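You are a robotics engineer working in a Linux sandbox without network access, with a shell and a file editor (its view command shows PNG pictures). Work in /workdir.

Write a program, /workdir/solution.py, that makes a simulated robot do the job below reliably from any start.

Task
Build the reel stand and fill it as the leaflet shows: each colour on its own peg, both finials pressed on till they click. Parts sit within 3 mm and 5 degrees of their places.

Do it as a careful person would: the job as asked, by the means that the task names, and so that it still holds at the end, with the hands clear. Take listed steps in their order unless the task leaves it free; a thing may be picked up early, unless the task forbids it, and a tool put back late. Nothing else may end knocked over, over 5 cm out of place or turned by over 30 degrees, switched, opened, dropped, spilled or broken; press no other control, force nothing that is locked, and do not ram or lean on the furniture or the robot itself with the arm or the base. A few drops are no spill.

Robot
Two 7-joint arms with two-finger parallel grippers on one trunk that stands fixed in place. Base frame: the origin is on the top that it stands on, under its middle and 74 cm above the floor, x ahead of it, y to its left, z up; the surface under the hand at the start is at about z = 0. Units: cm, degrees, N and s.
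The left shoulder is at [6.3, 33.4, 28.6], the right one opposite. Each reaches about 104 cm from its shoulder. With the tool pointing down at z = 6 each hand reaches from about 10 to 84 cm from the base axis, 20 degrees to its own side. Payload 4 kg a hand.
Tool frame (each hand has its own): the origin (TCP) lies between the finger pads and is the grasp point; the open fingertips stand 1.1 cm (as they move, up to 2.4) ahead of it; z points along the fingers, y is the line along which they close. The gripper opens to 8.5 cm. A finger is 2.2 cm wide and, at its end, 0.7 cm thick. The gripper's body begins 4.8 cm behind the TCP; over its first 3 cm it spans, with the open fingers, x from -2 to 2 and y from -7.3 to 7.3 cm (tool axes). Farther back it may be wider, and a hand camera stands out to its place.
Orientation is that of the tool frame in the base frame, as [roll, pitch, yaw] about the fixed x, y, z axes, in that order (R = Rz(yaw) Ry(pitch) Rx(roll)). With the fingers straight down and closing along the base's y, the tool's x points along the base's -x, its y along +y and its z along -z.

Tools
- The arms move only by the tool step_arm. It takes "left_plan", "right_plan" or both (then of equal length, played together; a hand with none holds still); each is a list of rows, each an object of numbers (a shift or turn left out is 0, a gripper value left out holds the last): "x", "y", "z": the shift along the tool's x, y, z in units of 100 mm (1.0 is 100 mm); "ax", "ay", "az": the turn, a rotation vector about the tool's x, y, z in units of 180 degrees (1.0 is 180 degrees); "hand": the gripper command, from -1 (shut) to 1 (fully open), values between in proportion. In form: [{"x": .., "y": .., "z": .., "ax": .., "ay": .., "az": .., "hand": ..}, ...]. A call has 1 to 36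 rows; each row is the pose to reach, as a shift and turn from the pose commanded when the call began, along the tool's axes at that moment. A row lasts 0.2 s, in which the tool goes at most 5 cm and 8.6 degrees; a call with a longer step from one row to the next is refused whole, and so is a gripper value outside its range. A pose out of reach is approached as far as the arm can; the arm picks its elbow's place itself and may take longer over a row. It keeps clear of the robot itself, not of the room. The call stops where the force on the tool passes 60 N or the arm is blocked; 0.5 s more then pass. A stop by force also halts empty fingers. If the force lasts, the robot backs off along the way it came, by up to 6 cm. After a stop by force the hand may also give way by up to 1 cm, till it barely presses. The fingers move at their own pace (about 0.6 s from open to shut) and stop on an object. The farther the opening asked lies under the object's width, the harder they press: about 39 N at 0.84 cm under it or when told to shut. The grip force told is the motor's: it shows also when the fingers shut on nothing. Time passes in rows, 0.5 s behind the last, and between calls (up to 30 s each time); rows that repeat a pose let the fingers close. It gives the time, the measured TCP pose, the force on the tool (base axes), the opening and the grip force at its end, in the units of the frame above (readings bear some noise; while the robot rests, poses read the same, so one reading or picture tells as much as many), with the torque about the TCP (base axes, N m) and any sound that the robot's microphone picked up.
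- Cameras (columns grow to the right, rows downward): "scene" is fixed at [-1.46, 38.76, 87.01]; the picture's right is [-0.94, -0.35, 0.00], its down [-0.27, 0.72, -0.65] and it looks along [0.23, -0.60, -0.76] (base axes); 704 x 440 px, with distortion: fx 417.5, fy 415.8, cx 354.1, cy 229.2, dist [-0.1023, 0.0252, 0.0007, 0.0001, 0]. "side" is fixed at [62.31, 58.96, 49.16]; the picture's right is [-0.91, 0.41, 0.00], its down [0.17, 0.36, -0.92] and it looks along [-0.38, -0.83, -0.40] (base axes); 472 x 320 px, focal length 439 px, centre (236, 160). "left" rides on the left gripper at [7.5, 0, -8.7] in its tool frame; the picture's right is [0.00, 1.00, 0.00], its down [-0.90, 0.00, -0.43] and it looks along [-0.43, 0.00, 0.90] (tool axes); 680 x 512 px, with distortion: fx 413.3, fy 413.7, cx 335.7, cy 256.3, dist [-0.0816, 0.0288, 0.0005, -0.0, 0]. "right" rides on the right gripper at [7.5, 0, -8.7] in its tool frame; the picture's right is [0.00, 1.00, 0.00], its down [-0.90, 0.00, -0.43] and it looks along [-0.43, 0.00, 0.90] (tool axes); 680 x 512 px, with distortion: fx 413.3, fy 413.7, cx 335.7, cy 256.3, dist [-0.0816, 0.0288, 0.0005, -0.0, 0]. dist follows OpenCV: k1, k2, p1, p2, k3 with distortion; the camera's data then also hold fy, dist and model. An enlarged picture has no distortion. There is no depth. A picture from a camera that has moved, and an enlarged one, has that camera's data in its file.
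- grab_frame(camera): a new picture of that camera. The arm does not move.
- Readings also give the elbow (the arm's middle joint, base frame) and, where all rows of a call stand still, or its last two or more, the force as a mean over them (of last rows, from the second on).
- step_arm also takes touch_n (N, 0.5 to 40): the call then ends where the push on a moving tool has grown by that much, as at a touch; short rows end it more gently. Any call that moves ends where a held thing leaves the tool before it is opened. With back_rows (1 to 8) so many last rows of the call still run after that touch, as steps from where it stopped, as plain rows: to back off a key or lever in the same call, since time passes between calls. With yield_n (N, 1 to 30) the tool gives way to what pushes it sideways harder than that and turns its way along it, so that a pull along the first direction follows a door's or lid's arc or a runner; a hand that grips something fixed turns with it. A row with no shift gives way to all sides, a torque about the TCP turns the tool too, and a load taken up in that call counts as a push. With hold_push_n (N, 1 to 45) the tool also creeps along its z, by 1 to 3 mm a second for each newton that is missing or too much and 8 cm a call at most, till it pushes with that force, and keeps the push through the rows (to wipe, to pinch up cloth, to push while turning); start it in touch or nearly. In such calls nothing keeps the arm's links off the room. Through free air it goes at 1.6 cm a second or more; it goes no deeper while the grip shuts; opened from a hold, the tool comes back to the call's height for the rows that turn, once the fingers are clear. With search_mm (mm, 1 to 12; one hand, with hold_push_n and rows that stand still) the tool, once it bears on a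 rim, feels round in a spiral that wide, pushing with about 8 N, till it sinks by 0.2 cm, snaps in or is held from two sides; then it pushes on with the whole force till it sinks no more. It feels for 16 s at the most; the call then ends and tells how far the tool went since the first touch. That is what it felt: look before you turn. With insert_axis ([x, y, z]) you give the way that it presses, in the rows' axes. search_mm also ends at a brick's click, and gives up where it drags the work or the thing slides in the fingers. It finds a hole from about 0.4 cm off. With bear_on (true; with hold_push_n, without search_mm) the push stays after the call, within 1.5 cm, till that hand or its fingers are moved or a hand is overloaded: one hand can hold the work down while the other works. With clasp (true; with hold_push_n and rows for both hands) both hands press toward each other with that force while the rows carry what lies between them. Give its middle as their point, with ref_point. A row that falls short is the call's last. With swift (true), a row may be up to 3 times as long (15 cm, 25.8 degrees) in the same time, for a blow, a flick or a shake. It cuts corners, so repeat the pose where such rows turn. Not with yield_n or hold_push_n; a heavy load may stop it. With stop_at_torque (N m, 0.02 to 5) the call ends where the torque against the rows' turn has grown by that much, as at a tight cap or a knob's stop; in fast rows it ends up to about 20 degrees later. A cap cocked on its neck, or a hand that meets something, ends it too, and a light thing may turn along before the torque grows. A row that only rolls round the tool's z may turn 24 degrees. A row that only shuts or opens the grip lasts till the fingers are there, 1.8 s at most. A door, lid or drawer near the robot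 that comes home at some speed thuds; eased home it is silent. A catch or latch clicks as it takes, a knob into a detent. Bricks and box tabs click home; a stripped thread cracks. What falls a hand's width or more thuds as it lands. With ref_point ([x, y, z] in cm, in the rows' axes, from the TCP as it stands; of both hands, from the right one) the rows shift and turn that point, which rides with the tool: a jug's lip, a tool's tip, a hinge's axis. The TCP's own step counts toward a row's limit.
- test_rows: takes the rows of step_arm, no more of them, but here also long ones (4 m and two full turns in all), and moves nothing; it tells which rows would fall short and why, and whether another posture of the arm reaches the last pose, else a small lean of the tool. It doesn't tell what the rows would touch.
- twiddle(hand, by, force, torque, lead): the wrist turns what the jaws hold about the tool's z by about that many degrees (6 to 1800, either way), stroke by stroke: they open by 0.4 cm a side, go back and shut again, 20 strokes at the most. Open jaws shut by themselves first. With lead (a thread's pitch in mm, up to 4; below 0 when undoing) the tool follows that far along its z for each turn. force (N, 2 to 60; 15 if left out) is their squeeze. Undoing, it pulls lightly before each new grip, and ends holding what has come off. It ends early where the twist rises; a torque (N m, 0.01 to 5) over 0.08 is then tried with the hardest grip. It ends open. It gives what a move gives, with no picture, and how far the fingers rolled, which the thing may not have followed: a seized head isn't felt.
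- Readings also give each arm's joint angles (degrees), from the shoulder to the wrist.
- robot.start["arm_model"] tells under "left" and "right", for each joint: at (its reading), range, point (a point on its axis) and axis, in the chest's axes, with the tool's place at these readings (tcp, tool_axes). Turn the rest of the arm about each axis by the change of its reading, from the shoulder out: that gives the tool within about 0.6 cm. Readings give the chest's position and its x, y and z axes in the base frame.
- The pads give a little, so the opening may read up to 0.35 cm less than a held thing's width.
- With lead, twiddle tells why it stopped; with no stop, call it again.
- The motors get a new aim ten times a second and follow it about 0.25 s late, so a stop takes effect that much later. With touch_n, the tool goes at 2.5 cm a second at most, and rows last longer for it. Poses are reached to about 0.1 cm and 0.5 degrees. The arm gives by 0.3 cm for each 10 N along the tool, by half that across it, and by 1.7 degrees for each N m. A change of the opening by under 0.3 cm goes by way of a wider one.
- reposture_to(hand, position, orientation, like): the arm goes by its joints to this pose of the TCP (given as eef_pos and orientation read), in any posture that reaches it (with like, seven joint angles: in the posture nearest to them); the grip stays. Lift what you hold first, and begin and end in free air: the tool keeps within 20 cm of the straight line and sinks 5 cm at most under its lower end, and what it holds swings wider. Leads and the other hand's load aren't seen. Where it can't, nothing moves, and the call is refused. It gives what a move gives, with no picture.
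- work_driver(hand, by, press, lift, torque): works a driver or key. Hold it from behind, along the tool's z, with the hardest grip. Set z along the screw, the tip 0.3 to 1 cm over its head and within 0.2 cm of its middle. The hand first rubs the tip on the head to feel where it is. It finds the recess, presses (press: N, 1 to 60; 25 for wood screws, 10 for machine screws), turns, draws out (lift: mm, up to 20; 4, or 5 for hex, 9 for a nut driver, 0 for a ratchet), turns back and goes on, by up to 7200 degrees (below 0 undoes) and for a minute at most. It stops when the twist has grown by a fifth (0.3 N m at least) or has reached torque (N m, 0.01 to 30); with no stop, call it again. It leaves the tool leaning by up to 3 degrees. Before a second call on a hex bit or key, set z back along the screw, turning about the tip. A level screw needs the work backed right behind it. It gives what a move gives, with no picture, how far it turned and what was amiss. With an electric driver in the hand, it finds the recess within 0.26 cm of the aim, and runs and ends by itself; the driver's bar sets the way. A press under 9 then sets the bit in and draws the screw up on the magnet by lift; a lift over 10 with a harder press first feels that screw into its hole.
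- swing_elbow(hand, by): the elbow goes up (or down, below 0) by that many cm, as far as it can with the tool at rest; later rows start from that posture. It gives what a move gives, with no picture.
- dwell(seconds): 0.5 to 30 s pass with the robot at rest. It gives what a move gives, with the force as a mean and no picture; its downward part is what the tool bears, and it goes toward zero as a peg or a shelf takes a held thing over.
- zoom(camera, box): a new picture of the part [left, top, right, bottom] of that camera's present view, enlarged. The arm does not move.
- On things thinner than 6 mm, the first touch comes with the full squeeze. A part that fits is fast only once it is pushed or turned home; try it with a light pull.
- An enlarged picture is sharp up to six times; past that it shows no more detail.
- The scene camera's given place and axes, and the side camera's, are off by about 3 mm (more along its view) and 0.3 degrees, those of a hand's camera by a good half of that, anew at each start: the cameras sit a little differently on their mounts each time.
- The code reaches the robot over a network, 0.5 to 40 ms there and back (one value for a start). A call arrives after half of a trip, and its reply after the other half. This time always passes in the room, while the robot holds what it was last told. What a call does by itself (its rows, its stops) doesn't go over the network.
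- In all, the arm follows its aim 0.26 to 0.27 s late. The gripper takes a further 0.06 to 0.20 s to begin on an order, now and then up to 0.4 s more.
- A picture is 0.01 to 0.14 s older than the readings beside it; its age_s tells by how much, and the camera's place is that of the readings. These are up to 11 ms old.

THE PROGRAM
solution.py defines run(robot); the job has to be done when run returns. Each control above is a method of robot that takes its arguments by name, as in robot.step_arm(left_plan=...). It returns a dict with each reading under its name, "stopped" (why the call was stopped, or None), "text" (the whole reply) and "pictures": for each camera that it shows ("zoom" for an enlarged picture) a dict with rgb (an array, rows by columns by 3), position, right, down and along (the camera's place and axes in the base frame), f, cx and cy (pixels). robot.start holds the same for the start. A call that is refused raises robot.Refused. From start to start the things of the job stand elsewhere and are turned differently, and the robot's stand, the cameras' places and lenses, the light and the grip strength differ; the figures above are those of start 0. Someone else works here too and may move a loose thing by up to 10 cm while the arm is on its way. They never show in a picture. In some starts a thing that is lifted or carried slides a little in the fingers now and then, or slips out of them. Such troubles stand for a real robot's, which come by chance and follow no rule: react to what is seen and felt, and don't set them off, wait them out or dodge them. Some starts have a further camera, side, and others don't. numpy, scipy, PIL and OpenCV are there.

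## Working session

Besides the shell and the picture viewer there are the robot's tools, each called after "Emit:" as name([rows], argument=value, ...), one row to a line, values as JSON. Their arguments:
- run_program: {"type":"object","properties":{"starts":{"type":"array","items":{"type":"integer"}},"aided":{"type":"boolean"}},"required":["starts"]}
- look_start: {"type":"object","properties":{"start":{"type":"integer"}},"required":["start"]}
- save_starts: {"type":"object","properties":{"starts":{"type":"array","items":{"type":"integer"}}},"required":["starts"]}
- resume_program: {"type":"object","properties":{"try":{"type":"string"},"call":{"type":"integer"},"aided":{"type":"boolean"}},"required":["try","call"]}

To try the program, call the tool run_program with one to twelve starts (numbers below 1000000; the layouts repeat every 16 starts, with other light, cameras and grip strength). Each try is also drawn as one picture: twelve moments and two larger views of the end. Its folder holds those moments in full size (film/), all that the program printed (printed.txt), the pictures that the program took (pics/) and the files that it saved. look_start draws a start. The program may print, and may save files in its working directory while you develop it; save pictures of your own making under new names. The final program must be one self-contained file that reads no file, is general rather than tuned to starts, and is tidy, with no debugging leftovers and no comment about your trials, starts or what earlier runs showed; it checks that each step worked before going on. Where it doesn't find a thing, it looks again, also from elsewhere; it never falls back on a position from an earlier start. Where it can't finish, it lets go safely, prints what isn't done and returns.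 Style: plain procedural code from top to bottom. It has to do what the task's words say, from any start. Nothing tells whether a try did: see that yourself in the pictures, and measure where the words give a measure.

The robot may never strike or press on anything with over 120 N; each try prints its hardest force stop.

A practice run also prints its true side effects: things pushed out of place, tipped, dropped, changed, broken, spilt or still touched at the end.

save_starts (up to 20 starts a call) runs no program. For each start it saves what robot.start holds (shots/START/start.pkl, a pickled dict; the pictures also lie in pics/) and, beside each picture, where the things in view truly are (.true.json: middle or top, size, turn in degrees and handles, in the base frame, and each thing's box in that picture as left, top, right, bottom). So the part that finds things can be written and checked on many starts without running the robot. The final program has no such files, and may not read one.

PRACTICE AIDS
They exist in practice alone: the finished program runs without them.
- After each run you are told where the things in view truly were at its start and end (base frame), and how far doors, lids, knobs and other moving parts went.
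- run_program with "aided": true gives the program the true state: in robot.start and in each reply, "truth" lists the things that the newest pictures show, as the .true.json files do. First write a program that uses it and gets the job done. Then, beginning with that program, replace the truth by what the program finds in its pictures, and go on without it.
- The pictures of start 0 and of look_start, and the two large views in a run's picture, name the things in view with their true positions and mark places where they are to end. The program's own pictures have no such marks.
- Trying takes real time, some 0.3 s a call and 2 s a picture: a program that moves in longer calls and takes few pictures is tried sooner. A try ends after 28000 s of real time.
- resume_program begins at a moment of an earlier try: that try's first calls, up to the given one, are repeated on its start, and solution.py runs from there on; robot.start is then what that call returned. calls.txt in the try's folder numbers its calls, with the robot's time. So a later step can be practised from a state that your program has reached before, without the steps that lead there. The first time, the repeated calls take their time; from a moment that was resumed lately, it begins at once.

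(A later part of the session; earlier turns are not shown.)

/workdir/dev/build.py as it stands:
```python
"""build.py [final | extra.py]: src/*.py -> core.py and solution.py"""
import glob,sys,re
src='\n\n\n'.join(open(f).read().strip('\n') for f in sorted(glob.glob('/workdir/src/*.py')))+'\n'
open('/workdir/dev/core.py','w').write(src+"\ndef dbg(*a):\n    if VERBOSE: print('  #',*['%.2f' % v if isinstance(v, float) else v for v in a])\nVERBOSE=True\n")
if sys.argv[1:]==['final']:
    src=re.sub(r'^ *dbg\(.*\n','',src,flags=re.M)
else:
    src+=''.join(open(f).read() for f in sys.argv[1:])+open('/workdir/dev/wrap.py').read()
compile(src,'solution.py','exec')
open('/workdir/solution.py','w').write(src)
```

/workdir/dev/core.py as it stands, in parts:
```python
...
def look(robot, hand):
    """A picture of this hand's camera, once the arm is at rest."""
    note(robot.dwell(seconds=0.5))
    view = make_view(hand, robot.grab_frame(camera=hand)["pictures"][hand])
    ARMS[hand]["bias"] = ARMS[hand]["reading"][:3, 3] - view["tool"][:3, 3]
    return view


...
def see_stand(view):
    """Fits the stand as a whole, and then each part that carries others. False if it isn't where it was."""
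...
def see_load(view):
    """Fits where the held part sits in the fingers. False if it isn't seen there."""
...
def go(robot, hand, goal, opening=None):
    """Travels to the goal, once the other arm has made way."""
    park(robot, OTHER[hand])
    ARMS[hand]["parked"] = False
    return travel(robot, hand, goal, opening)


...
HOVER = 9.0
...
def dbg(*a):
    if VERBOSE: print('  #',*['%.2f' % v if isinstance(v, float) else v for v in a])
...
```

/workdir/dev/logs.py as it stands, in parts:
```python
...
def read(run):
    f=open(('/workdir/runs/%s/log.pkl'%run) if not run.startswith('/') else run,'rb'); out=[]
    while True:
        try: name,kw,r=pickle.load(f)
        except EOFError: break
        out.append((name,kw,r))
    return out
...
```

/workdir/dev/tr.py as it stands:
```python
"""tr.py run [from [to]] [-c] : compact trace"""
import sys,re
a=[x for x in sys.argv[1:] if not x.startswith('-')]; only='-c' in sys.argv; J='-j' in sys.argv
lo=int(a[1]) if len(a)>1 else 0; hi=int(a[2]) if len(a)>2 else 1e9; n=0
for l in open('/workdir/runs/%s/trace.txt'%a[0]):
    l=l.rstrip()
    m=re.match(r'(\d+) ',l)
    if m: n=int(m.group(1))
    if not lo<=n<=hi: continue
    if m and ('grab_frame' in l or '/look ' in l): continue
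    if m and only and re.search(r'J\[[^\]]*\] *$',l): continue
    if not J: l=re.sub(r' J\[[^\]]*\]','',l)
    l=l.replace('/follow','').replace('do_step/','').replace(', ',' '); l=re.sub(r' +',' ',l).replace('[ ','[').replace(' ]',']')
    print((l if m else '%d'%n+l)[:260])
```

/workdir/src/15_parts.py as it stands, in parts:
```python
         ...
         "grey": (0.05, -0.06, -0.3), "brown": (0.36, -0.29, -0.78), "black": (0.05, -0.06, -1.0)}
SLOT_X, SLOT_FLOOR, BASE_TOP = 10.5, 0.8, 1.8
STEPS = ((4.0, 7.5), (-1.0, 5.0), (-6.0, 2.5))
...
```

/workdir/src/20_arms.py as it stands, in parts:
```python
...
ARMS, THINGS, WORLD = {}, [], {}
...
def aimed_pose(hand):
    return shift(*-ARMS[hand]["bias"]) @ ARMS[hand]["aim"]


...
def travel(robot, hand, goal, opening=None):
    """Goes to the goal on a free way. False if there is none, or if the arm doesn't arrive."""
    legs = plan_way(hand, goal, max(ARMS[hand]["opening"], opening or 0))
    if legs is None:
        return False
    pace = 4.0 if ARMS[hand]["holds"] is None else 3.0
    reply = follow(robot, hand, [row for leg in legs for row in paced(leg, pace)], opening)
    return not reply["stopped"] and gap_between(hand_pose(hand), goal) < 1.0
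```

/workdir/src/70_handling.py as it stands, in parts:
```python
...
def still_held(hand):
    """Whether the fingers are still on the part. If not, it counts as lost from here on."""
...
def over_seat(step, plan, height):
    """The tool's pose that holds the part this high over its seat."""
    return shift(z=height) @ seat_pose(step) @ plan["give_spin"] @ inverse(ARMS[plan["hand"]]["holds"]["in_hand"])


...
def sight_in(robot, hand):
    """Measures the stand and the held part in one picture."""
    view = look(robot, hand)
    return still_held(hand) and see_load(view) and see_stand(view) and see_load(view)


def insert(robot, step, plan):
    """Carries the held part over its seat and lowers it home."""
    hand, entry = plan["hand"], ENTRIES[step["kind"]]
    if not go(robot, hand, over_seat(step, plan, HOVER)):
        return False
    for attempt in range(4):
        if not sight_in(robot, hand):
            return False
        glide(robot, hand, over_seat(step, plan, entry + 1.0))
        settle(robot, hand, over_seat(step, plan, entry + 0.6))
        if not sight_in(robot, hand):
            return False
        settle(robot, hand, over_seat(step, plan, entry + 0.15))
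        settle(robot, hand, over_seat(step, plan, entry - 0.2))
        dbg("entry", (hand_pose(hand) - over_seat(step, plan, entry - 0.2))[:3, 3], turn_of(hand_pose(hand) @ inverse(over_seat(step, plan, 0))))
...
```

```bash
cd /workdir && sed -i "s/    l=l.replace('\/follow'/    l=re.sub(r'stopped in row (\\\\d+) \\\\(\\\\w+ hand\\\\): the force on the tool changed by as much as was asked; the commanded pose now lies on the row.s line as far along as the tool got','TOUCH',l).replace('[\"TOUCH\"]','').replace('\/call','')\n    l=l.replace('\/follow'/; s/'\/look ' in l/'look\/call' in l/" dev/tr.py; python3 dev/tr.py 011_start0 135 | grep -v '#' | grep -E "w0\.|stopped|\['" | head; python3 dev/tr.py 011_start0 300 | grep -v '# load' | tail -22
```

```text
143 t264 glide r p[26.24 -31.68 6.89] F[-1.1 -0.5 0.3] w3.61 g39 stopped in row 9 (right hand): the force on the tool changed by as much as was asked; the commanded pose now lies on the row's line as far along as the tool got ["stopped in row 9 (right hand): t
154 t278 glide r p[26.26 -31.69 6.88] F[0.1 -0.4 0.3] w3.61 g38 stopped in row 7 (right hand): the force on the tool changed by as much as was asked; the commanded pose now lies on the row's line as far along as the tool got ["stopped in row 7 (right hand): th
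165 t292 glide r p[26.28 -31.63 6.85] F[0.3 -1.3 0.3] w3.61 g39 stopped in row 8 (right hand): the force on the tool changed by as much as was asked; the commanded pose now lies on the row's line as far along as the tool got ["stopped in row 8 (right hand): th
176 t306 glide r p[26.14 -31.65 6.9] F[-0.7 -1.5 -0.1] w3.61 g39 stopped in row 8 (right hand): the force on the tool changed by as much as was asked; the commanded pose now lies on the row's line as far along as the tool got ["stopped in row 8 (right hand): t
183 t324 glide r p[26.78 -7.66 3.28] F[0.1 0.5 0.9] w3.61 g38 stopped in row 9 (right hand): the force on the tool changed by as much as was asked; the commanded pose now lies on the row's line as far along as the tool got ["stopped in row 9 (right hand): the 
205 t359 glide r p[26.14 -31.68 6.33] F[-0.5 0.5 0.2] w3.60 g38 stopped in row 8 (right hand): the force on the tool changed by as much as was asked; the commanded pose now lies on the row's line as far along as the tool got ["stopped in row 8 (right hand): th
216 t372 glide r p[25.72 -31.5 7.92] F[0.6 -0.3 0.8] w3.60 g39 stopped in row 3 (right hand): the force on the tool changed by as much as was asked; the commanded pose now lies on the row's line as far along as the tool got ["stopped in row 3 (right hand): the
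217 t389 push r p[25.97 -31.51 7.94] F[-1.9 -0.9 7.7] w3.60 g38 ['the right tool went since the first touch: [0.24 0.02 0.02]']
227 t399 glide r p[26.55 -31.81 7.43] F[-1.1 0.7 0.9] w3.60 g39 stopped in row 4 (right hand): the force on the tool changed by as much as was asked; the commanded pose now lies on the row's line as far along as the tool got ["stopped in row 4 (right hand): th
228 t410 push r p[26.27 -31.7 6.27] F[0.0 0.7 -0.7] w3.60 g39 stopped in row 8 (right hand): it sank and bears again or is held from two sides; the commanded pose is now the measured one ['the right tool went since the first touch: [-0.28 0.08 -1.2]' 'stopped 
308 t556 take/settle l p[26.37 -8.09 2.51] F[-0.3 -0.4 -0.6] w6.01 g0
309 t557 set_opening l p[26.29 -8.11 2.49] F[1.0 -0.9 0.9] w3.59 g39
310 t560 glide l p[26.33 -8.19 11.41] F[0.5 0.9 -1.0] w3.59 g38
311 t561 travel l p[26.34 -8.24 11.44] F[0.5 0.2 -1.0] w3.59 g39
314 t564 glide l p[26.25 -8.2 4.53] F[-0.3 -0.4 -0.9] w3.59 g39
315 t567 glide l p[26.27 -8.27 2.51] F[0.4 0.3 -0.2] w3.59 g39 stopped in row 10 (left hand): the force on the tool changed by as much as was asked; the commanded pose now lies on the row's line as far along as the tool got ["stopped in row 10 (left hand): the
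316 t568 set_opening l p[26.33 -8.14 2.48] F[-0.2 0.2 0.5] w5.21 g0
317 t570 glide l p[26.3 -8.16 11.59] F[0.8 -0.1 -0.1] w5.21 g0
319 # STEP bottom rail left ('left' 0) [26.46 -8.03] None
320 t573 travel l p[26.39 -8.14 11.67] F[-0.6 -0.3 -0.5] w5.98 g0
323 t575 set_opening l p[26.38 -8.14 11.66] F[0.5 0.8 0.0] w5.98 g0
324 t580 glide l p[26.29 -8.11 2.51] F[0.3 0.0 -0.2] w5.98 g0
325 t580 take/settle l p[26.31 -8.22 2.49] F[-0.1 -0.2 -0.7] w5.98 g0
326 t582 set_opening l p[26.31 -8.19 2.49] F[0.8 -0.5 0.2] w3.57 g39
327 t584 glide l p[26.24 -8.25 11.59] F[-0.8 -0.4 -0.2] w3.57 g39
328 t586 travel l p[26.13 -8.27 11.51] F[-0.2 0.7 -0.3] w3.57 g39
331 t588 glide l p[26.1 -8.16 4.53] F[-0.3 0.5 -1.0] w3.57 g39
332 t591 glide l p[26.19 -8.24 2.5] F[-0.9 1.1 0.9] w3.57 g39 stopped in row 11 (left hand): the force on the tool changed by as much as was asked; the commanded pose now lies on the row's line as far along as the tool got ["stopped in row 11 (left hand): the 
333 t593 set_opening l p[26.21 -8.25 2.49] F[0.5 1.2 -0.2] w5.19 g0
334 t595 glide l p[26.23 -8.32 11.41] F[0.1 0.6 0.0] w5.19 g0
337 t604 travel l p[13.44 62.19 42.97] F[0.1 0.7 -0.4] w5.19 g0
338 t606 travel l p[10.93 62.35 43.08] F[0.0 0.4 0.5] w5.19 g0
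```

```bash
cd /workdir && cat > dev/tr.py <<'EOF'
"""tr.py run [from [to]] [-c] [-j] : compact trace"""
import sys,re,glob
a=[x for x in sys.argv[1:] if not x.startswith('-')]; only='-c' in sys.argv; J='-j' in sys.argv
lo=int(a[1]) if len(a)>1 else 0; hi=int(a[2]) if len(a)>2 else 1e9; n=0
for l in open('/workdir/runs/%s/trace.txt'%a[0]):
    l=l.rstrip()
    m=re.match(r'(\d+) ',l)
    if m: n=int(m.group(1))
    if not lo<=n<=hi: continue
    k=re.match(r'(.*) (J\[[^\]]*\]) (.*?) ?(\[[\'"].*)?$',l+' ')
    extra=''
    if k:
        extra=(k.group(4) or k.group(3)).strip()
        extra=re.sub(r'stopped in row \d+ \(\w+ hand\): ','STOP ',extra)
        extra=re.sub(r'; the commanded pose [^\'"]*(\'s line as far along as the tool got)?','',extra).replace('STOP the force on the tool changed by as much as was asked','TOUCH')
        l=k.group(1)+(' '+k.group(2) if J else '')+' '+extra
    if m and ('grab_frame' in l or 'look/call' in l) and not extra: continue
    if m and only and extra in('','["TOUCH"]') and 'REFUSED' not in l: continue
    l=l.replace('/follow','').replace('/call','').replace('do_step/','').replace(', ',' '); l=re.sub(r' +',' ',l).replace('[ ','[').replace(' ]',']')
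    print((l if m else '%d'%n+l)[:300])
EOF
python3 dev/tr.py 011_start0 228 306 | grep -v -E '# (load|stand)' | tail -48
```

```text
241 t436 push r p[26.08 -31.8 6.2] F[-0.4 1.0 12.3] w3.60 g39 
241 # pushed 0.29
242 t440 glide r p[26.04 -31.83 14.48] F[0.6 0.7 -0.5] w3.60 g38 
243 t447 travel r p[26.9 -8.0 11.11] F[-0.3 0.2 -0.5] w3.60 g38 
246 t451 glide r p[26.86 -7.96 4.13] F[-0.1 -0.3 0.2] w0.01 g31 ['STOP the held thing left the tool']
247 t453 glide r p[26.86 -7.96 3.82] F[-0.8 -0.1 1.0] w0.01 g32 ["TOUCH's line as far along as the tool got"]
248 t460 travel r p[10.99 -62.47 42.9] F[-0.2 0.3 -0.1] w0.01 g31 
249 t467 travel l p[25.91 -1.84 38.26] F[-0.5 -1.0 0.1] w8.51 g0 
251 # found rail [26.43 -7.89 0.] 0.66
251 # STEP bottom rail left ('left' 0) [26.43 -7.89] None
252 t475 travel l p[26.09 -7.82 11.71] F[0.3 -0.5 -0.8] w6.02 g0 
255 t477 set_opening l p[26.09 -7.84 11.75] F[0.2 -0.5 0.4] w6.02 g0 
256 t482 glide l p[26.06 -8.03 2.82] F[-0.2 -0.3 0.3] w6.02 g0 
257 t482 take/settle l p[26.18 -7.98 2.58] F[1.0 0.0 -0.7] w6.02 g0 
258 t484 set_opening l p[26.2 -8.0 2.57] F[0.5 -0.3 0.7] w3.60 g39 
259 t486 glide l p[26.18 -7.92 11.61] F[0.4 0.4 -1.4] w3.60 g39 
260 t488 travel l p[26.17 -7.85 11.59] F[0.9 -0.3 -0.9] w3.60 g38 
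263 t491 glide l p[26.16 -8.01 4.42] F[0.4 0.4 -0.6] w3.60 g39 
264 t493 glide l p[26.17 -8.05 2.57] F[0.0 0.7 -0.6] w3.60 g39 ["TOUCH's line as far along as the tool got"]
265 t495 set_opening l p[26.13 -7.95 2.55] F[-0.3 0.2 -1.3] w5.19 g0 
266 t497 glide l p[26.16 -7.88 11.63] F[1.2 -0.7 -0.2] w5.19 g0 
268 # STEP bottom rail left ('left' 0) [26.29 -7.85] None
269 t500 travel l p[26.16 -7.78 11.57] F[0.1 0.0 -0.1] w6.00 g0 
272 t502 set_opening l p[26.16 -7.78 11.56] F[-0.2 -0.3 0.1] w6.00 g0 
273 t506 glide l p[26.14 -7.9 2.53] F[-0.2 0.1 0.0] w6.00 g0 
274 t507 take/settle l p[26.18 -7.99 2.56] F[0.2 -0.1 0.3] w6.00 g0 
275 t509 set_opening l p[26.19 -7.99 2.54] F[0.2 0.9 1.6] w3.59 g39 
276 t511 glide l p[26.18 -8.06 11.65] F[0.3 0.4 -1.1] w3.59 g39 
277 t512 travel l p[26.19 -8.06 11.64] F[-0.3 -0.1 -0.8] w3.59 g39 
280 t515 glide l p[26.1 -7.95 4.47] F[-0.5 0.5 -1.1] w3.59 g39 
281 t518 glide l p[26.1 -8.1 2.53] F[0.3 0.8 0.4] w3.59 g39 ["TOUCH's line as far along as the tool got"]
282 t519 set_opening l p[26.13 -8.12 2.52] F[-0.6 0.0 -1.0] w5.19 g0 
283 t522 glide l p[26.11 -8.03 11.44] F[0.7 -0.4 -1.0] w5.19 g0 
285 # STEP bottom rail left ('left' 0) [26.21 -8.07] None
286 t524 travel l p[26.05 -8.16 11.34] F[0.4 -0.1 0.5] w6.00 g0 
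289 t526 set_opening l p[26.06 -8.15 11.35] F[0.0 -0.2 -0.5] w6.00 g0 
290 t531 glide l p[26.08 -8.14 2.41] F[0.3 0.3 0.4] w6.00 g0 
291 t532 take/settle l p[26.05 -8.14 2.54] F[0.2 0.5 -0.3] w6.00 g0 
292 t533 set_opening l p[26.04 -8.15 2.53] F[-0.4 0.7 1.4] w3.61 g39 
293 t535 glide l p[26.3 -8.05 11.52] F[-0.4 -1.2 0.0] w3.61 g39 
294 t537 travel l p[26.3 -8.06 11.5] F[0.2 0.1 -1.1] w3.61 g39 
297 t540 glide l p[26.21 -7.88 4.62] F[-0.3 -0.8 0.1] w3.61 g39 
298 t542 glide l p[26.27 -8.11 2.53] F[-0.3 0.2 1.6] w3.61 g39 ["TOUCH's line as far along as the tool got"]
299 t544 set_opening l p[26.26 -8.1 2.54] F[0.4 -0.7 1.5] w5.21 g0 
300 t546 glide l p[26.13 -8.03 11.55] F[-0.1 0.1 0.7] w5.21 g0 
302 # STEP bottom rail left ('left' 0) [26.4 -7.97] None
303 t549 travel l p[26.22 -7.95 11.59] F[-0.8 0.1 0.0] w6.01 g0 
306 t551 set_opening l p[26.21 -7.95 11.59] F[-0.3 -0.3 -0.1] w6.01 g0 
```

```bash
cd /workdir && python3 - <<'EOF'
p='/workdir/src/15_parts.py'; s=open(p).read()
s=s.replace("10.5, 0.8, 1.8","10.5, 1.0, 1.8")
open(p,'w').write(s)
p='/workdir/src/70_handling.py'; s=open(p).read()
s=s.replace('''    if not go(robot, hand, over_seat(step, plan, HOVER)):
        return False''','''    if not go(robot, hand, over_seat(step, plan, HOVER)):
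        if still_held(hand):
            ARMS[hand]["holds"]["failed"].append(plan["key"])
        return False''')
s=s.replace('''    return still_held(hand) and see_load(view) and see_stand(view) and see_load(view)''','''    return still_held(hand) and see_stand(view) and see_load(view)''')
open(p,'w').write(s)
p='/workdir/src/20_arms.py'; s=open(p).read()
s=s.replace('''    if legs is None:
        return False''','''    if legs is None:
        dbg("no way", hand, aimed_pose(hand)[:3, 3], goal[:3, 3])
        return False''')
open(p,'w').write(s)
p='/workdir/dev/tr.py'; s=open(p).read()
s=s.replace("""        extra=re.sub(r'; the commanded pose [^\\'"]*(\\'s line as far along as the tool got)?','',extra)""","""        extra=re.sub(r'; the commanded pose (now lies.*?tool got|is now the measured one)','',extra)""")
open(p,'w').write(s)
EOF
python3 dev/build.py
```

```text
(no output)
```

Emit:
run_program(starts=[0,2,4], aided=true)

```text
start 0: the program ran to its end; ended at 1180 s after 641 calls; force stops 0; side effects: none; picture: runs/012_start0/film.png
truly, at the start (base frame, cm): reel stand base middle [26.8, -25.7, 0.9], turned 168.0 degrees; stepped cheek middle [30.9, -41.3, 8.4], turned -94.0 degrees; stepped cheek middle [23.5, -50.5, 8.4], turned -87.0 degrees; peg rail middle [38.9, -7.5, 2.2], turned 1.0 degrees; peg rail middle [29.5, -0.3, 2.2], turned -5.0 degrees; peg rail middle [32.9, 13.0, 2.2], turned -163.0 degrees; white thread reel middle [6.1, -56.4, 2.2], turned 30.0 degrees; grey thread reel middle [44.0, -50.8, 2.2], turned 35.0 degrees; brown thread reel middle [36.3, -65.6, 2.2], turned -59.0 degrees; black thread reel middle [36.9, -59.2, 2.2], turned -106.0 degrees; teal thread reel middle [50.8, -58.8, 2.2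], turned -6.0 degrees; blue thread reel middle [45.3, -42.9, 2.2], turned 86.0 degrees; purple thread reel middle [27.3, -61.2, 2.2], turned 65.0 degrees; pink thread reel middle [13.6, -42.6, 2.2], turned -99.0 degrees; red thread reel middle [19.4, -57.9, 2.2], turned 148.0 degrees; orange thread reel middle [51.9, -50.8, 2.2], turned 90.0 degrees
truly, at the end (base frame, cm): reel stand base middle [26.8, -25.7, 0.9], turned 167.0 degrees; stepped cheek middle [37.0, -27.9, 9.4], turned -12.0 degrees; stepped cheek middle [16.5, -23.3, 9.4], turned -12.0 degrees; peg rail middle [27.6, -21.8, 10.8], turned -13.0 degrees; peg rail middle [25.5, -31.4, 5.8], turned -13.0 degrees; peg rail middle [26.6, -26.5, 8.3], turned 167.0 degrees; white thread reel middle [18.7, -29.9, 7.0], turned 17.0 degrees; grey thread reel middle [23.3, -30.9, 7.0], turned -94.0 degrees; brown thread reel middle [27.6, -31.9, 7.0], turned 4.0 degrees; black thread reel middle [32.2, -32.9, 7.0], turned -120.0 degrees; teal thread reel middle [19.9, -24.9, 9.5], turned 177.0 degrees; blue thread reel middle [24.4, -26.0, 9.5], turned -47.0 degrees; purple thread reel middle [28.9, -27.1, 9.5], turned 163.0 degrees; pink thread reel middle [33.4, -28.0, 9.5], turned -96.0 degrees; red thread reel middle [20.9, -20.3, 12.0], turned 148.0 degrees; orange thread reel middle [25.3, -21.3, 12.0], turned 124.0 degrees
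not seated left cheek
not seated right cheek
not seated top rail
A bar has slipped out of the fingers.
not seated left finial
Not done: right finial
real 951 s, cpu 47 s

start 2: the program ran to its end; ended at 189 s after 88 calls; force stops 15, the hardest at 83 N; side effects: none; picture: runs/012_start2/film.png
truly, at the start (base frame, cm): reel stand base middle [30.9, 6.4, 0.9], turned -81.0 degrees; stepped cheek middle [24.7, -10.1, 8.4], turned -88.0 degrees; stepped cheek middle [31.4, -18.8, 8.4], turned -91.0 degrees; peg rail middle [33.1, 25.1, 2.2], turned -2.0 degrees; peg rail middle [31.3, 31.9, 2.2], turned -3.0 degrees; peg rail middle [30.3, 38.1, 2.2], turned -1.0 degrees; white thread reel middle [45.9, -31.3, 2.2], turned 89.0 degrees; grey thread reel middle [38.9, -38.8, 2.2], turned -85.0 degrees; brown thread reel middle [6.8, -7.7, 2.2], turned -23.0 degrees; black thread reel middle [35.5, -46.8, 2.2], turned -159.0 degrees; teal thread reel middle [56.8, -21.7, 2.2], turned 166.0 degrees; blue thread reel middle [32.8, -25.8, 2.2], turned 31.0 degrees; purple thread reel middle [37.4, -12.6, 2.2], turned 104.0 degrees; pink thread reel middle [20.6, -31.6, 2.2], turned 141.0 degrees; red thread reel middle [63.3, -20.8, 2.2], turned 25.0 degrees; orange thread reel middle [11.6, -13.1, 2.2], turned -173.0 degrees
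truly, at the end (base frame, cm): reel stand base middle [30.9, 6.4, 0.9], turned -81.0 degrees; stepped cheek middle [32.4, -4.0, 9.4], turned -81.0 degrees; stepped cheek middle [29.3, 16.8, 9.4], turned -81.0 degrees; peg rail middle [33.1, 25.1, 2.2], turned -2.0 degrees; peg rail middle [31.3, 31.9, 2.2], turned -3.0 degrees; peg rail middle [30.3, 38.1, 2.2], turned -1.0 degrees; white thread reel middle [45.9, -31.3, 2.2], turned 89.0 degrees; grey thread reel middle [38.9, -38.8, 2.2], turned -85.0 degrees; brown thread reel middle [6.8, -7.7, 2.2], turned -23.0 degrees; black thread reel middle [35.5, -46.8, 2.2], turned -159.0 degrees; teal thread reel middle [56.8, -21.7, 2.2], turned 166.0 degrees; blue thread reel middle [32.8, -25.8, 2.2], turned 31.0 degrees; purple thread reel middle [37.4, -12.6, 2.2], turned 104.0 degrees; pink thread reel middle [20.6, -31.6, 2.2], turned 141.0 degrees; red thread reel middle [63.3, -20.8, 2.2], turned 25.0 degrees; orange thread reel middle [11.6, -13.1, 2.2], turned -173.0 degrees
not seated right cheek
Not done: bottom rail, middle rail, top rail, red reel, orange reel, yellow reel, green reel, teal reel, blue reel, purple reel, pink reel, white reel, grey reel, brown reel, black reel, top bar, left finial, right finial
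real 143 s, cpu 27 s

start 4: the program ran to its end; ended at 782 s after 404 calls; force stops 0; side effects: none; picture: runs/012_start4/film.png
truly, at the start (base frame, cm): reel stand base middle [24.8, -34.1, 0.9], turned -79.0 degrees; stepped cheek middle [28.3, -52.1, 8.4], turned -95.0 degrees; stepped cheek middle [28.6, -57.1, 8.4], turned -90.0 degrees; peg rail middle [35.9, -15.9, 2.2], turned 3.0 degrees; peg rail middle [54.1, -9.1, 2.2], turned -177.0 degrees; peg rail middle [18.8, 2.1, 2.2], turned -169.0 degrees; white thread reel middle [32.3, -83.2, 2.2], turned 64.0 degrees; grey thread reel middle [47.1, -74.7, 2.2], turned 31.0 degrees; brown thread reel middle [41.7, -45.4, 2.2], turned 94.0 degrees; black thread reel middle [47.8, -58.9, 2.2], turned 142.0 degrees; teal thread reel middle [11.2, -83.4, 2.2], turned -106.0 degrees; blue thread reel middle [1.5, -63.9, 2.2], turned -113.0 degrees; purple thread reel middle [26.1, -73.9, 2.2], turned -149.0 degrees; pink thread reel middle [42.5, -54.0, 2.2], turned 176.0 degrees; red thread reel middle [41.2, -64.9, 2.2], turned -160.0 degrees; orange thread reel middle [29.6, -63.5, 2.2], turned 91.0 degrees
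truly, at the end (base frame, cm): reel stand base middle [24.3, -33.6, 0.9], turned -79.0 degrees; stepped cheek middle [22.2, -23.3, 9.4], turned 101.0 degrees; stepped cheek middle [26.4, -43.9, 9.4], turned 101.0 degrees; peg rail middle [25.3, -33.4, 8.3], turned -79.0 degrees; peg rail middle [30.2, -32.4, 5.8], turned -79.0 degrees; peg rail middle [26.8, -53.7, 2.2], turned 0.0 degrees; white thread reel middle [32.3, -83.2, 2.2], turned 64.0 degrees; grey thread reel middle [47.1, -74.7, 2.2], turned 31.0 degrees; brown thread reel middle [41.7, -45.4, 2.2], turned 94.0 degrees; black thread reel middle [47.8, -58.9, 2.2], turned 142.0 degrees; teal thread reel middle [11.2, -83.4, 2.2], turned -106.0 degrees; blue thread reel middle [1.5, -63.9, 2.2], turned -113.0 degrees; purple thread reel middle [26.1, -73.9, 2.2], turned -149.0 degrees; pink thread reel middle [42.5, -54.0, 2.2], turned 176.0 degrees; red thread reel middle [41.2, -64.9, 2.2], turned -160.0 degrees; orange thread reel middle [29.6, -63.5, 2.2], turned 91.0 degrees
not seated left cheek
not seated right cheek
not seated bottom rail
Not done: top rail, red reel, orange reel, yellow reel, green reel, teal reel, blue reel, purple reel, pink reel, white reel, grey reel, brown reel, black reel, top bar, left finial, right finial
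real 648 s, cpu 75 s
```

```bash
cd /workdir; python3 dev/tr.py 012_start2 56 74 -j | cut -c1-330
```

```text
56 t138 sight_in/look l p[29.1 16.75 6.58] F[0.1 -0.5 -0.9] w1.81 g41 J[11 28 -31 134 34 25 101] ['stops so far: 18 the hardest at 83 N']
57 # stand [0.05 0.07 0.] 0.31 [0.02 0.12 0.1 0.11] 1.00 23
57 # load [0.03 -0.01 0.02] [0.15 0.55 -0.07] [0.01 0.01 0.01 0.2 0.16 0.11] 0.94 126
58 t139 insert/settle l p[29.11 16.74 6.17] F[0.0 -0.1 -1.6] w1.81 g41 J[13 28 -29 135 36 23 99] ['stops so far: 18 the hardest at 83 N']
59 t140 insert/settle l p[29.07 16.82 5.8] F[-0.2 0.6 -0.4] w1.81 g41 J[14 29 -28 135 37 22 98] ['stops so far: 18 the hardest at 83 N']
59 # entry [-0.03 0.04 -0.01] [-0.2 0.06 -0.08]
60 t142 glide l p[29.12 16.76 5.29] F[0.2 0.3 0.7] w1.81 g41 J[14 30 -27 135 38 22 98] ['stops so far: 18 the hardest at 83 N' "TOUCH"]
60 # left 0.08
61 t143 set_opening l p[29.11 16.75 5.29] F[0.0 -0.2 -0.2] w3.43 g0 J[16 30 -26 136 38 21 97] ['stops so far: 18 the hardest at 83 N']
62 t145 glide l p[29.16 16.71 14.34] F[0.1 -0.4 0.0] w3.43 g0 J[-2 17 -45 129 19 40 114] ['stops so far: 18 the hardest at 83 N']
63 t146 look l p[29.15 16.71 14.31] F[0.9 -0.6 -0.5] w3.43 g0 J[-2 17 -45 129 19 40 114] ['stops so far: 18 the hardest at 83 N']
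64 # stand [-0.05 -0.05 0.05] -0.32 [0. 0. 0.01 0.02] 0.94 378
64 # seated left cheek [0.01 -0.01 -0.02] [-0.11 0.52 0.04] 0.18 0.02 0.94 252
64 # STEP right cheek left ('left' 0) [24.79 -9.92] None
64 # no way right [28.16 -45.02 43.71] [35.54 -38.21 43.]
64 # no way right [28.16 -45.02 43.71] [35.54 -38.21 43.]
64 # no way right [28.16 -45.02 43.71] [35.54 -38.21 43.]
64 # no way right [28.16 -45.02 43.71] [36. -33. 43.]
64 # no way right [28.16 -45.02 43.71] [36. -33. 43.]
64 # no way right [28.16 -45.02 43.71] [36. -33. 43.]
64 # no way right [28.16 -45.02 43.71] [35.54 -27.79 43.]
64 # no way right [28.16 -45.02 43.71] [35.54 -27.79 43.]
64 # no way right [28.16 -45.02 43.71] [35.54 -27.79 43.]
65 t151 travel l p[24.36 -9.9 13.19] F[-0.1 0.0 0.6] w4.26 g0 J[42 39 -39 96 29 56 86] ['stops so far: 18 the hardest at 83 N']
66 t152 take/look l p[24.36 -9.92 13.2] F[0.0 0.3 -0.6] w4.26 g0 J[42 39 -39 96 29 56 86] ['stops so far: 18 the hardest at 83 N']
68 t153 set_opening l p[24.36 -9.93 13.21] F[-0.6 -0.5 -0.7] w3.43 g0 J[42 39 -39 96 29 56 86] ['stops so far: 18 the hardest at 83 N']
69 t158 glide l p[24.55 -10.07 4.1] F[-0.7 -0.2 0.9] w3.43 g0 J[46 47 -33 100 36 44 81] ['stops so far: 18 the hardest at 83 N']
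70 t158 take/settle l p[24.57 -10.04 4.28] F[0.0 0.1 -0.1] w3.43 g0 J[45 47 -34 100 36 44 81] ['stops so far: 18 the hardest at 83 N']
71 t160 set_opening l p[24.54 -10.08 4.29] F[-1.1 0.0 -0.1] w1.79 g41 J[45 47 -34 100 36 44 81] ['stops so far: 18 the hardest at 83 N']
72 t162 glide l p[24.58 -10.13 13.29] F[-0.3 0.6 -0.9] w1.79 g41 J[41 39 -40 96 29 56 86] ['stops so far: 18 the hardest at 83 N']
72 # no way right [28.16 -45.02 43.71] [35.54 -38.21 43.]
72 # no way right [28.16 -45.02 43.71] [35.54 -38.21 43.]
72 # no way right [28.16 -45.02 43.71] [35.54 -38.21 43.]
72 # no way right [28.16 -45.02 43.71] [36. -33. 43.]
72 # no way right [28.16 -45.02 43.71] [36. -33. 43.]
72 # no way right [28.16 -45.02 43.71] [36. -33. 43.]
72 # no way right [28.16 -45.02 43.71] [35.54 -27.79 43.]
72 # no way right [28.16 -45.02 43.71] [35.54 -27.79 43.]
72 # no way right [28.16 -45.02 43.71] [35.54 -27.79 43.]
73 t166 travel l p[32.13 -4.08 14.33] F[-0.1 0.3 -1.5] w1.79 g40 J[29 36 -40 98 27 56 92] ['stops so far: 18 the hardest at 83 N']
74 t167 sight_in/look l p[32.21 -3.99 14.29] F[-0.1 0.1 -1.4] w1.79 g41 J[29 36 -40 98 27 56 92] ['stops so far: 18 the hardest at 83 N']
```

View /workdir/runs/012_start2/film.png

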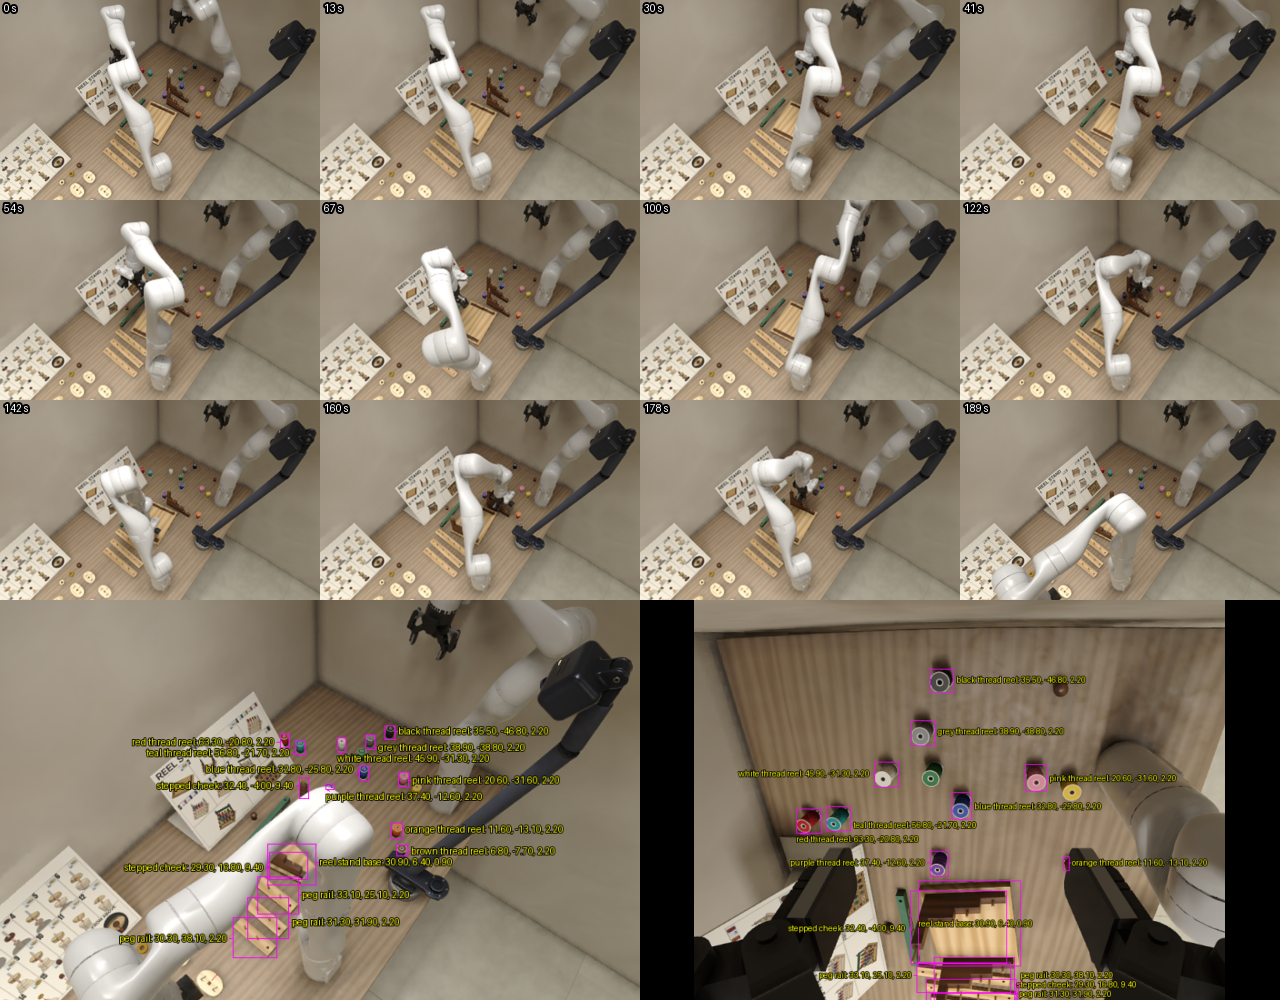

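```bash
cd /workdir && python3 dev/tr.py 012_start2 0 50 -j | grep -v -E '#| r p' | cut -c1-110; echo; python3 dev/tr.py 012_start4 0 400 -c | grep -E 'STEP|seated|no way|left|STOP' | uniq | cut -c1-150 | head -50
```

```text
10 t24 travel l p[30.58 -2.33 38.06] F[0.5 0.1 -0.4] w8.50 g0 J[75 23 29 67 -5 100 -111] ['stops so far: 9 the
11 t26 travel l p[28.05 -2.17 38.02] F[-0.1 0.4 0.1] w8.50 g0 J[82 22 34 69 -6 100 -140] ['stops so far: 9 the
12 t27 look_over/look l p[28.05 -2.17 38.04] F[-0.2 0.0 -0.3] w8.50 g0 J[82 22 34 69 -6 100 -140] ['stops so f
23 t48 travel l p[35.64 18.33 37.99] F[0.8 -0.7 -0.1] w8.50 g0 J[63 -6 28 99 9 78 -36] ['stops so far: 18 the 
24 t48 look_over/look l p[35.65 18.32 37.99] F[-0.4 -0.3 0.2] w8.50 g0 J[63 -5 28 98 9 78 -36] ['stops so far:
26 t54 travel l p[35.7 14.36 37.96] F[0.5 0.0 0.2] w8.50 g0 J[66 10 34 84 3 93 -122] ['stops so far: 18 the ha
27 t55 look_over/look l p[35.7 14.37 37.97] F[-0.7 -1.0 0.4] w8.50 g0 J[66 10 34 84 3 93 -122] ['stops so far:
29 t58 travel l p[35.64 38.42 38.05] F[0.3 -0.4 -1.4] w8.50 g0 J[47 -5 44 97 13 87 -94] ['stops so far: 18 the
30 t59 look_over/look l p[35.66 38.39 38.05] F[-1.8 -0.4 0.2] w8.50 g0 J[47 -5 44 97 13 87 -94] ['stops so far
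32 t67 travel l p[30.73 18.37 38.07] F[-0.4 0.1 -0.2] w8.50 g0 J[93 -17 54 101 6 83 50] ['stops so far: 18 the
33 t68 look_over/look l p[30.73 18.37 38.06] F[0.2 -0.8 0.1] w8.50 g0 J[93 -17 54 101 6 83 50] ['stops so far:
35 t74 travel l p[11.22 62.17 43.06] F[0.0 0.2 -1.6] w8.50 g0 J[16 -21 67 88 20 101 -27] ['stops so far: 18 th
36 t86 travel l p[11.23 62.16 43.06] F[-0.5 0.7 0.2] w8.50 g0 J[16 -21 67 88 20 101 -27] ['stops so far: 18 th
37 t88 travel l p[11.23 62.16 43.06] F[0.0 0.6 0.5] w8.50 g0 J[16 -21 67 88 20 101 -27] ['stops so far: 18 the
38 t100 travel l p[17.51 -24.19 42.91] F[0.5 -0.8 0.6] w8.50 g0 J[76 43 -4 19 -1 114 -129] ['stops so far: 18 
39 t101 travel l p[17.54 -24.08 37.87] F[-0.1 0.2 -0.2] w8.50 g0 J[75 38 -4 39 -1 100 -128] ['stops so far: 18
40 t102 look_over/look l p[17.54 -24.1 37.92] F[0.1 -0.5 0.4] w8.50 g0 J[75 38 -4 39 -1 100 -128] ['stops so f
42 t113 travel l p[31.17 -19.08 31.36] F[-0.1 0.4 -0.6] w4.20 g0 J[49 44 -41 48 27 95 102] ['stops so far: 18 
43 t115 travel l p[31.07 -18.98 13.24] F[0.5 -0.2 0.1] w4.20 g0 J[45 51 -40 71 32 69 95] ['stops so far: 18 th
44 t116 take/look l p[31.06 -19.0 13.28] F[-0.3 -0.6 0.1] w4.20 g0 J[45 51 -40 71 32 69 95] ['stops so far: 18
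46 t117 set_opening l p[31.06 -19.0 13.27] F[1.0 -0.1 0.1] w4.20 g0 J[45 51 -40 71 32 69 95] ['stops so far: 1
47 t122 glide l p[31.29 -18.93 4.16] F[0.5 0.1 0.0] w4.20 g0 J[46 58 -37 75 36 59 92] ['stops so far: 18 the h
48 t122 take/settle l p[31.3 -18.77 4.27] F[-0.2 1.3 0.1] w4.20 g0 J[46 58 -37 76 36 59 92] ['stops so far: 18
49 t124 set_opening l p[31.3 -18.78 4.29] F[-0.1 -0.1 0.8] w1.81 g40 J[46 58 -37 76 36 58 92] ['stops so far: 
50 t126 glide l p[31.32 -18.73 13.33] F[-0.4 -0.1 -1.7] w1.81 g40 J[45 51 -40 71 32 69 95] ['stops so far: 18 

30 # STEP left cheek right ('right' 5) [28.61 -57.13] None
49 # left -0.04
53 # seated left cheek [0.15 0.04 0.03] [0.24 -1.52 0.02] 0.34 0.02 0.89 255
53 # STEP right cheek right ('right' 22) [28.39 -51.98] None
71 # left -0.12
75 # seated right cheek [0.03 0.02 -0.12] [0.25 -0.88 -0.03] 0.33 0.04 0.92 136
75 # STEP bottom rail right ('right' 1) [18.79 1.99] None
93 # left 1.26
104 # left 1.28
115 # left 1.42
116 t229 push r p[30.57 -32.53 6.54] F[-0.1 -1.3 1.3] w3.61 g24 ['the right tool went since the first touch: [-0.18 0.17 -0.92]' 'STOP it sank and bea
127 # left 1.26
138 # STEP bottom rail right ('right' 4) [35.9 -15.91] None
156 # left 1.82
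157 t297 push r p[30.78 -33.58 6.74] F[-0.1 0.3 0.4] w3.62 g23 ['the right tool went since the first touch: [0.07 0.4 -1.53]' 'STOP it sank and bears 
174 # STEP bottom rail right ('right' 1) [54.08 -9.1] None
192 # left 1.85
193 t355 push r p[30.22 -33.27 7.29] F[0.4 -0.1 0.0] w3.60 g24 ['the right tool went since the first touch: [-0.14 -0.35 -0.78]' 'STOP it sank and bea
204 # left 1.28
215 # left 1.53
216 t392 push r p[29.91 -32.9 6.79] F[-0.1 1.0 1.6] w3.60 g24 ['the right tool went since the first touch: [-0.35 -0.3 -0.83]' 'STOP it sank and bears
227 # left 0.00
231 # seated bottom rail [0.03 0.01 -0.29] [-1.9 0.23 0.12] 0.69 0.04 0.82 187
231 # STEP middle rail left ('left' 0) [27.97 -12.55] None
252 # left 0.50
263 # left 0.23
268 # seated middle rail [0.03 -0.03 0.14] [-0.28 0.12 -0.19] 0.20 0.03 0.91 197
268 # STEP top rail right ('right' 17) [27.23 -53.61] None
268 # no way left [25.37 -33.41 17.56] [11.21 62.54 43.]
268 # no way left [25.37 -33.41 17.56] [16.26 61.19 43.]
268 # no way left [25.37 -33.41 17.56] [21. 58.98 43.]
276 # no way left [25.37 -33.41 17.56] [11.21 62.54 43.]
276 # no way left [25.37 -33.41 17.56] [16.26 61.19 43.]
276 # no way left [25.37 -33.41 17.56] [21. 58.98 43.]
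276 # no way right [30.92 -53.62 11.84] [21.02 -37.93 20.33]
276 # no way left [25.37 -33.41 17.56] [11.21 62.54 43.]
276 # no way left [25.37 -33.41 17.56] [16.26 61.19 43.]
276 # no way left [25.37 -33.41 17.56] [21. 58.98 43.]
285 # STEP top rail right ('right' 17) [28.03 -53.64] None
285 # no way left [25.37 -33.41 17.56] [11.21 62.54 43.]
285 # no way left [25.37 -33.41 17.56] [16.26 61.19 43.]
285 # no way left [25.37 -33.41 17.56] [21. 58.98 43.]
293 # no way left [25.37 -33.41 17.56] [11.21 62.54 43.]
293 # no way left [25.37 -33.41 17.56] [16.26 61.19 43.]
293 # no way left [25.37 -33.41 17.56] [21. 58.98 43.]
293 # no way right [31.73 -53.65 11.84] [21. -37.96 20.36]
293 # no way left [25.37 -33.41 17.56] [11.21 62.54 43.]
293 # no way left [25.37 -33.41 17.56] [16.26 61.19 43.]
293 # no way left [25.37 -33.41 17.56] [21. 58.98 43.]
302 # STEP top rail right ('right' 17) [25.47 -53.61] None
```

```bash
cd /workdir && python3 dev/tr.py 012_start0 0 640 -c | grep -E 'STEP|seated|no way|STOP|click|sound|doubt|found|thud' | grep -v '^1[0-9] ' | uniq | cut -c1-150 | head -90
```

```text
5 # found base [26.93 -25.89 0.] 0.66
21 # doubtful reel [28.66 -67.91] 0.74 129
21 # found reel [28.59 -67.9 0.] 0.47
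40 # seated left cheek [-0.05 -0.08 -0.14] [-1.13 0.58 0.1] 0.40 0.04 0.98 214
40 # STEP right cheek right ('right' 1) [31.03 -41.31] None
62 # seated right cheek [-0.03 -0.02 -0.13] [-1. 0.41 -0.06] 0.39 0.01 0.91 271
62 # STEP bottom rail right ('right' 4) [29.61 -0.18] None
85 # seated bottom rail [-0.03 -0. 0.02] [-0.01 0.25 0.03] 0.08 0.03 0.99 179
85 # STEP middle rail right ('right' 2) [32.85 12.94] None
107 # seated middle rail [-0.05 0.02 0.03] [-0.13 -0.02 0.05] 0.07 0.03 0.99 193
107 # STEP top rail right ('right' 0) [38.73 -7.66] None
129 # seated top rail [-0.09 -0.1 -0.13] [-0.34 0.75 -0.22] 0.32 0.04 0.98 203
129 # STEP red reel right ('right' 1) [19.44 -57.94] None
192 # STEP red reel right ('right' 1) [26.89 -10.37] None
216 # seated red reel [-0.01 0.03 0.17] [0. 0. -0.] 0.18 0.06 0.82 104
216 # STEP orange reel right ('right' 0) [52.07 -50.87] None
220 # doubtful reel [44.06 -50.83] 0.73 96
220 # found reel [43.85 -50.78 0.] 0.41
223 # STEP orange reel right ('right' 1) [51.86 -50.81] None
226 # doubtful reel [50.72 -58.83] 0.74 122
226 # found reel [50.76 -58.85 0.] 0.45
229 # STEP orange reel right ('right' 2) [51.9 -50.83] None
235 # STEP orange reel right ('right' 3) [51.84 -50.8] None
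238 # doubtful reel [50.7 -58.84] 0.75 126
238 # found reel [50.73 -58.89 0.] 0.47
241 # STEP orange reel right ('right' 5) [51.86 -50.89] None
247 # STEP orange reel right ('right' 4) [51.95 -50.75] None
280 # seated orange reel [-0.04 -0.05 0.04] [0. 0. 0.] 0.08 0.05 0.84 118
280 # STEP yellow reel right ('right' 0) [20.12 -68.57] None
313 # seated yellow reel [-0.02 -0.12 0.07] [0. 0. -0.] 0.14 0.05 0.66 120
313 # STEP green reel right ('right' 0) [28.56 -67.82] None
357 # seated green reel [-0.1 -0.09 0.04] [0. 0. 0.] 0.14 0.05 0.74 120
357 # STEP teal reel right ('right' 5) [50.72 -58.84] None
360 # doubtful reel [36.87 -59.16] 0.74 53
360 # found reel [36.8 -59.12 0.] 0.31
376 t679 push r p[20.01 -24.67 11.82] F[0.2 0.3 1.8] w2.84 g39 ['the right tool went since the first touch: [-0.01 -0.08 -3.2]' 'STOP it sank and bear
380 # seated teal reel [-0. -0.1 -0.17] [0. 0. 0.] 0.19 0.03 0.89 103
380 # STEP blue reel right ('right' 3) [45.25 -42.78] None
403 # seated blue reel [0.02 -0. 0.01] [0. 0. 0.] 0.02 0.06 0.93 99
403 # STEP purple reel right ('right' 0) [27.32 -61.21] None
425 # seated purple reel [0.07 0.02 0.1] [0. 0. 0.] 0.12 0.05 0.72 120
425 # STEP pink reel right ('right' 8) [13.59 -42.65] None
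447 # seated pink reel [0.08 0.01 0.02] [0. 0. 0.] 0.09 0.02 0.89 131
447 # STEP white reel right ('right' 12) [6.1 -56.49] None
469 # seated white reel [0. -0.01 0.01] [0. 0. -0.] 0.02 0.02 0.75 120
469 # STEP grey reel right ('right' 8) [43.99 -50.84] None
492 # seated grey reel [0.02 0.05 -0.] [0. 0. 0.] 0.05 0.02 0.84 131
492 # STEP brown reel right ('right' 1) [36.25 -65.64] None
514 # seated brown reel [-0.11 0. -0.03] [0. 0. 0.] 0.11 0.05 0.82 103
514 # STEP black reel right ('right' 0) [36.8 -59.24] None
536 # seated black reel [-0.01 0.1 -0.08] [0. 0. -0.] 0.13 0.04 0.80 123
536 # STEP top bar right ('right' 0) [45.95 -25.95] None
544 t973 glide r p[46.77 -30.38 10.48] F[0.8 0.5 0.1] w0.01 g22 ['STOP the held thing left the tool']
547 # found bar [46.03 -26.03 0.] 0.67
547 # STEP top bar right ('right' 0) [46.03 -26.03] None
569 # seated top bar [-0.01 -0. -0.12] [-0.08 0.06 -0.09] 0.14 0.05 1.00 123
569 # STEP left finial right ('right' 0) [60.03 -58.1] None
592 # seated left finial [0.2 0.08 0.24] [0. 0. 0.] 0.32 0.07 0.82 64
592 # STEP right finial right ('right' 0) [45.29 -65.29] None
598 # STEP right finial right ('right' 1) [45.4 -65.24] None
604 # STEP right finial right ('right' 2) [45.4 -65.27] None
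610 # STEP right finial right ('right' 3) [45.4 -65.24] None
616 # STEP right finial right ('right' 4) [45.45 -65.35] None
622 # STEP right finial right ('right' 5) [45.27 -65.34] None
628 # STEP right finial right ('right' 6) [45.48 -65.34] None
634 # STEP right finial right ('right' 7) [45.28 -65.39] None
637 # doubtful finial [45.28 -65.39] 0.62 48
```

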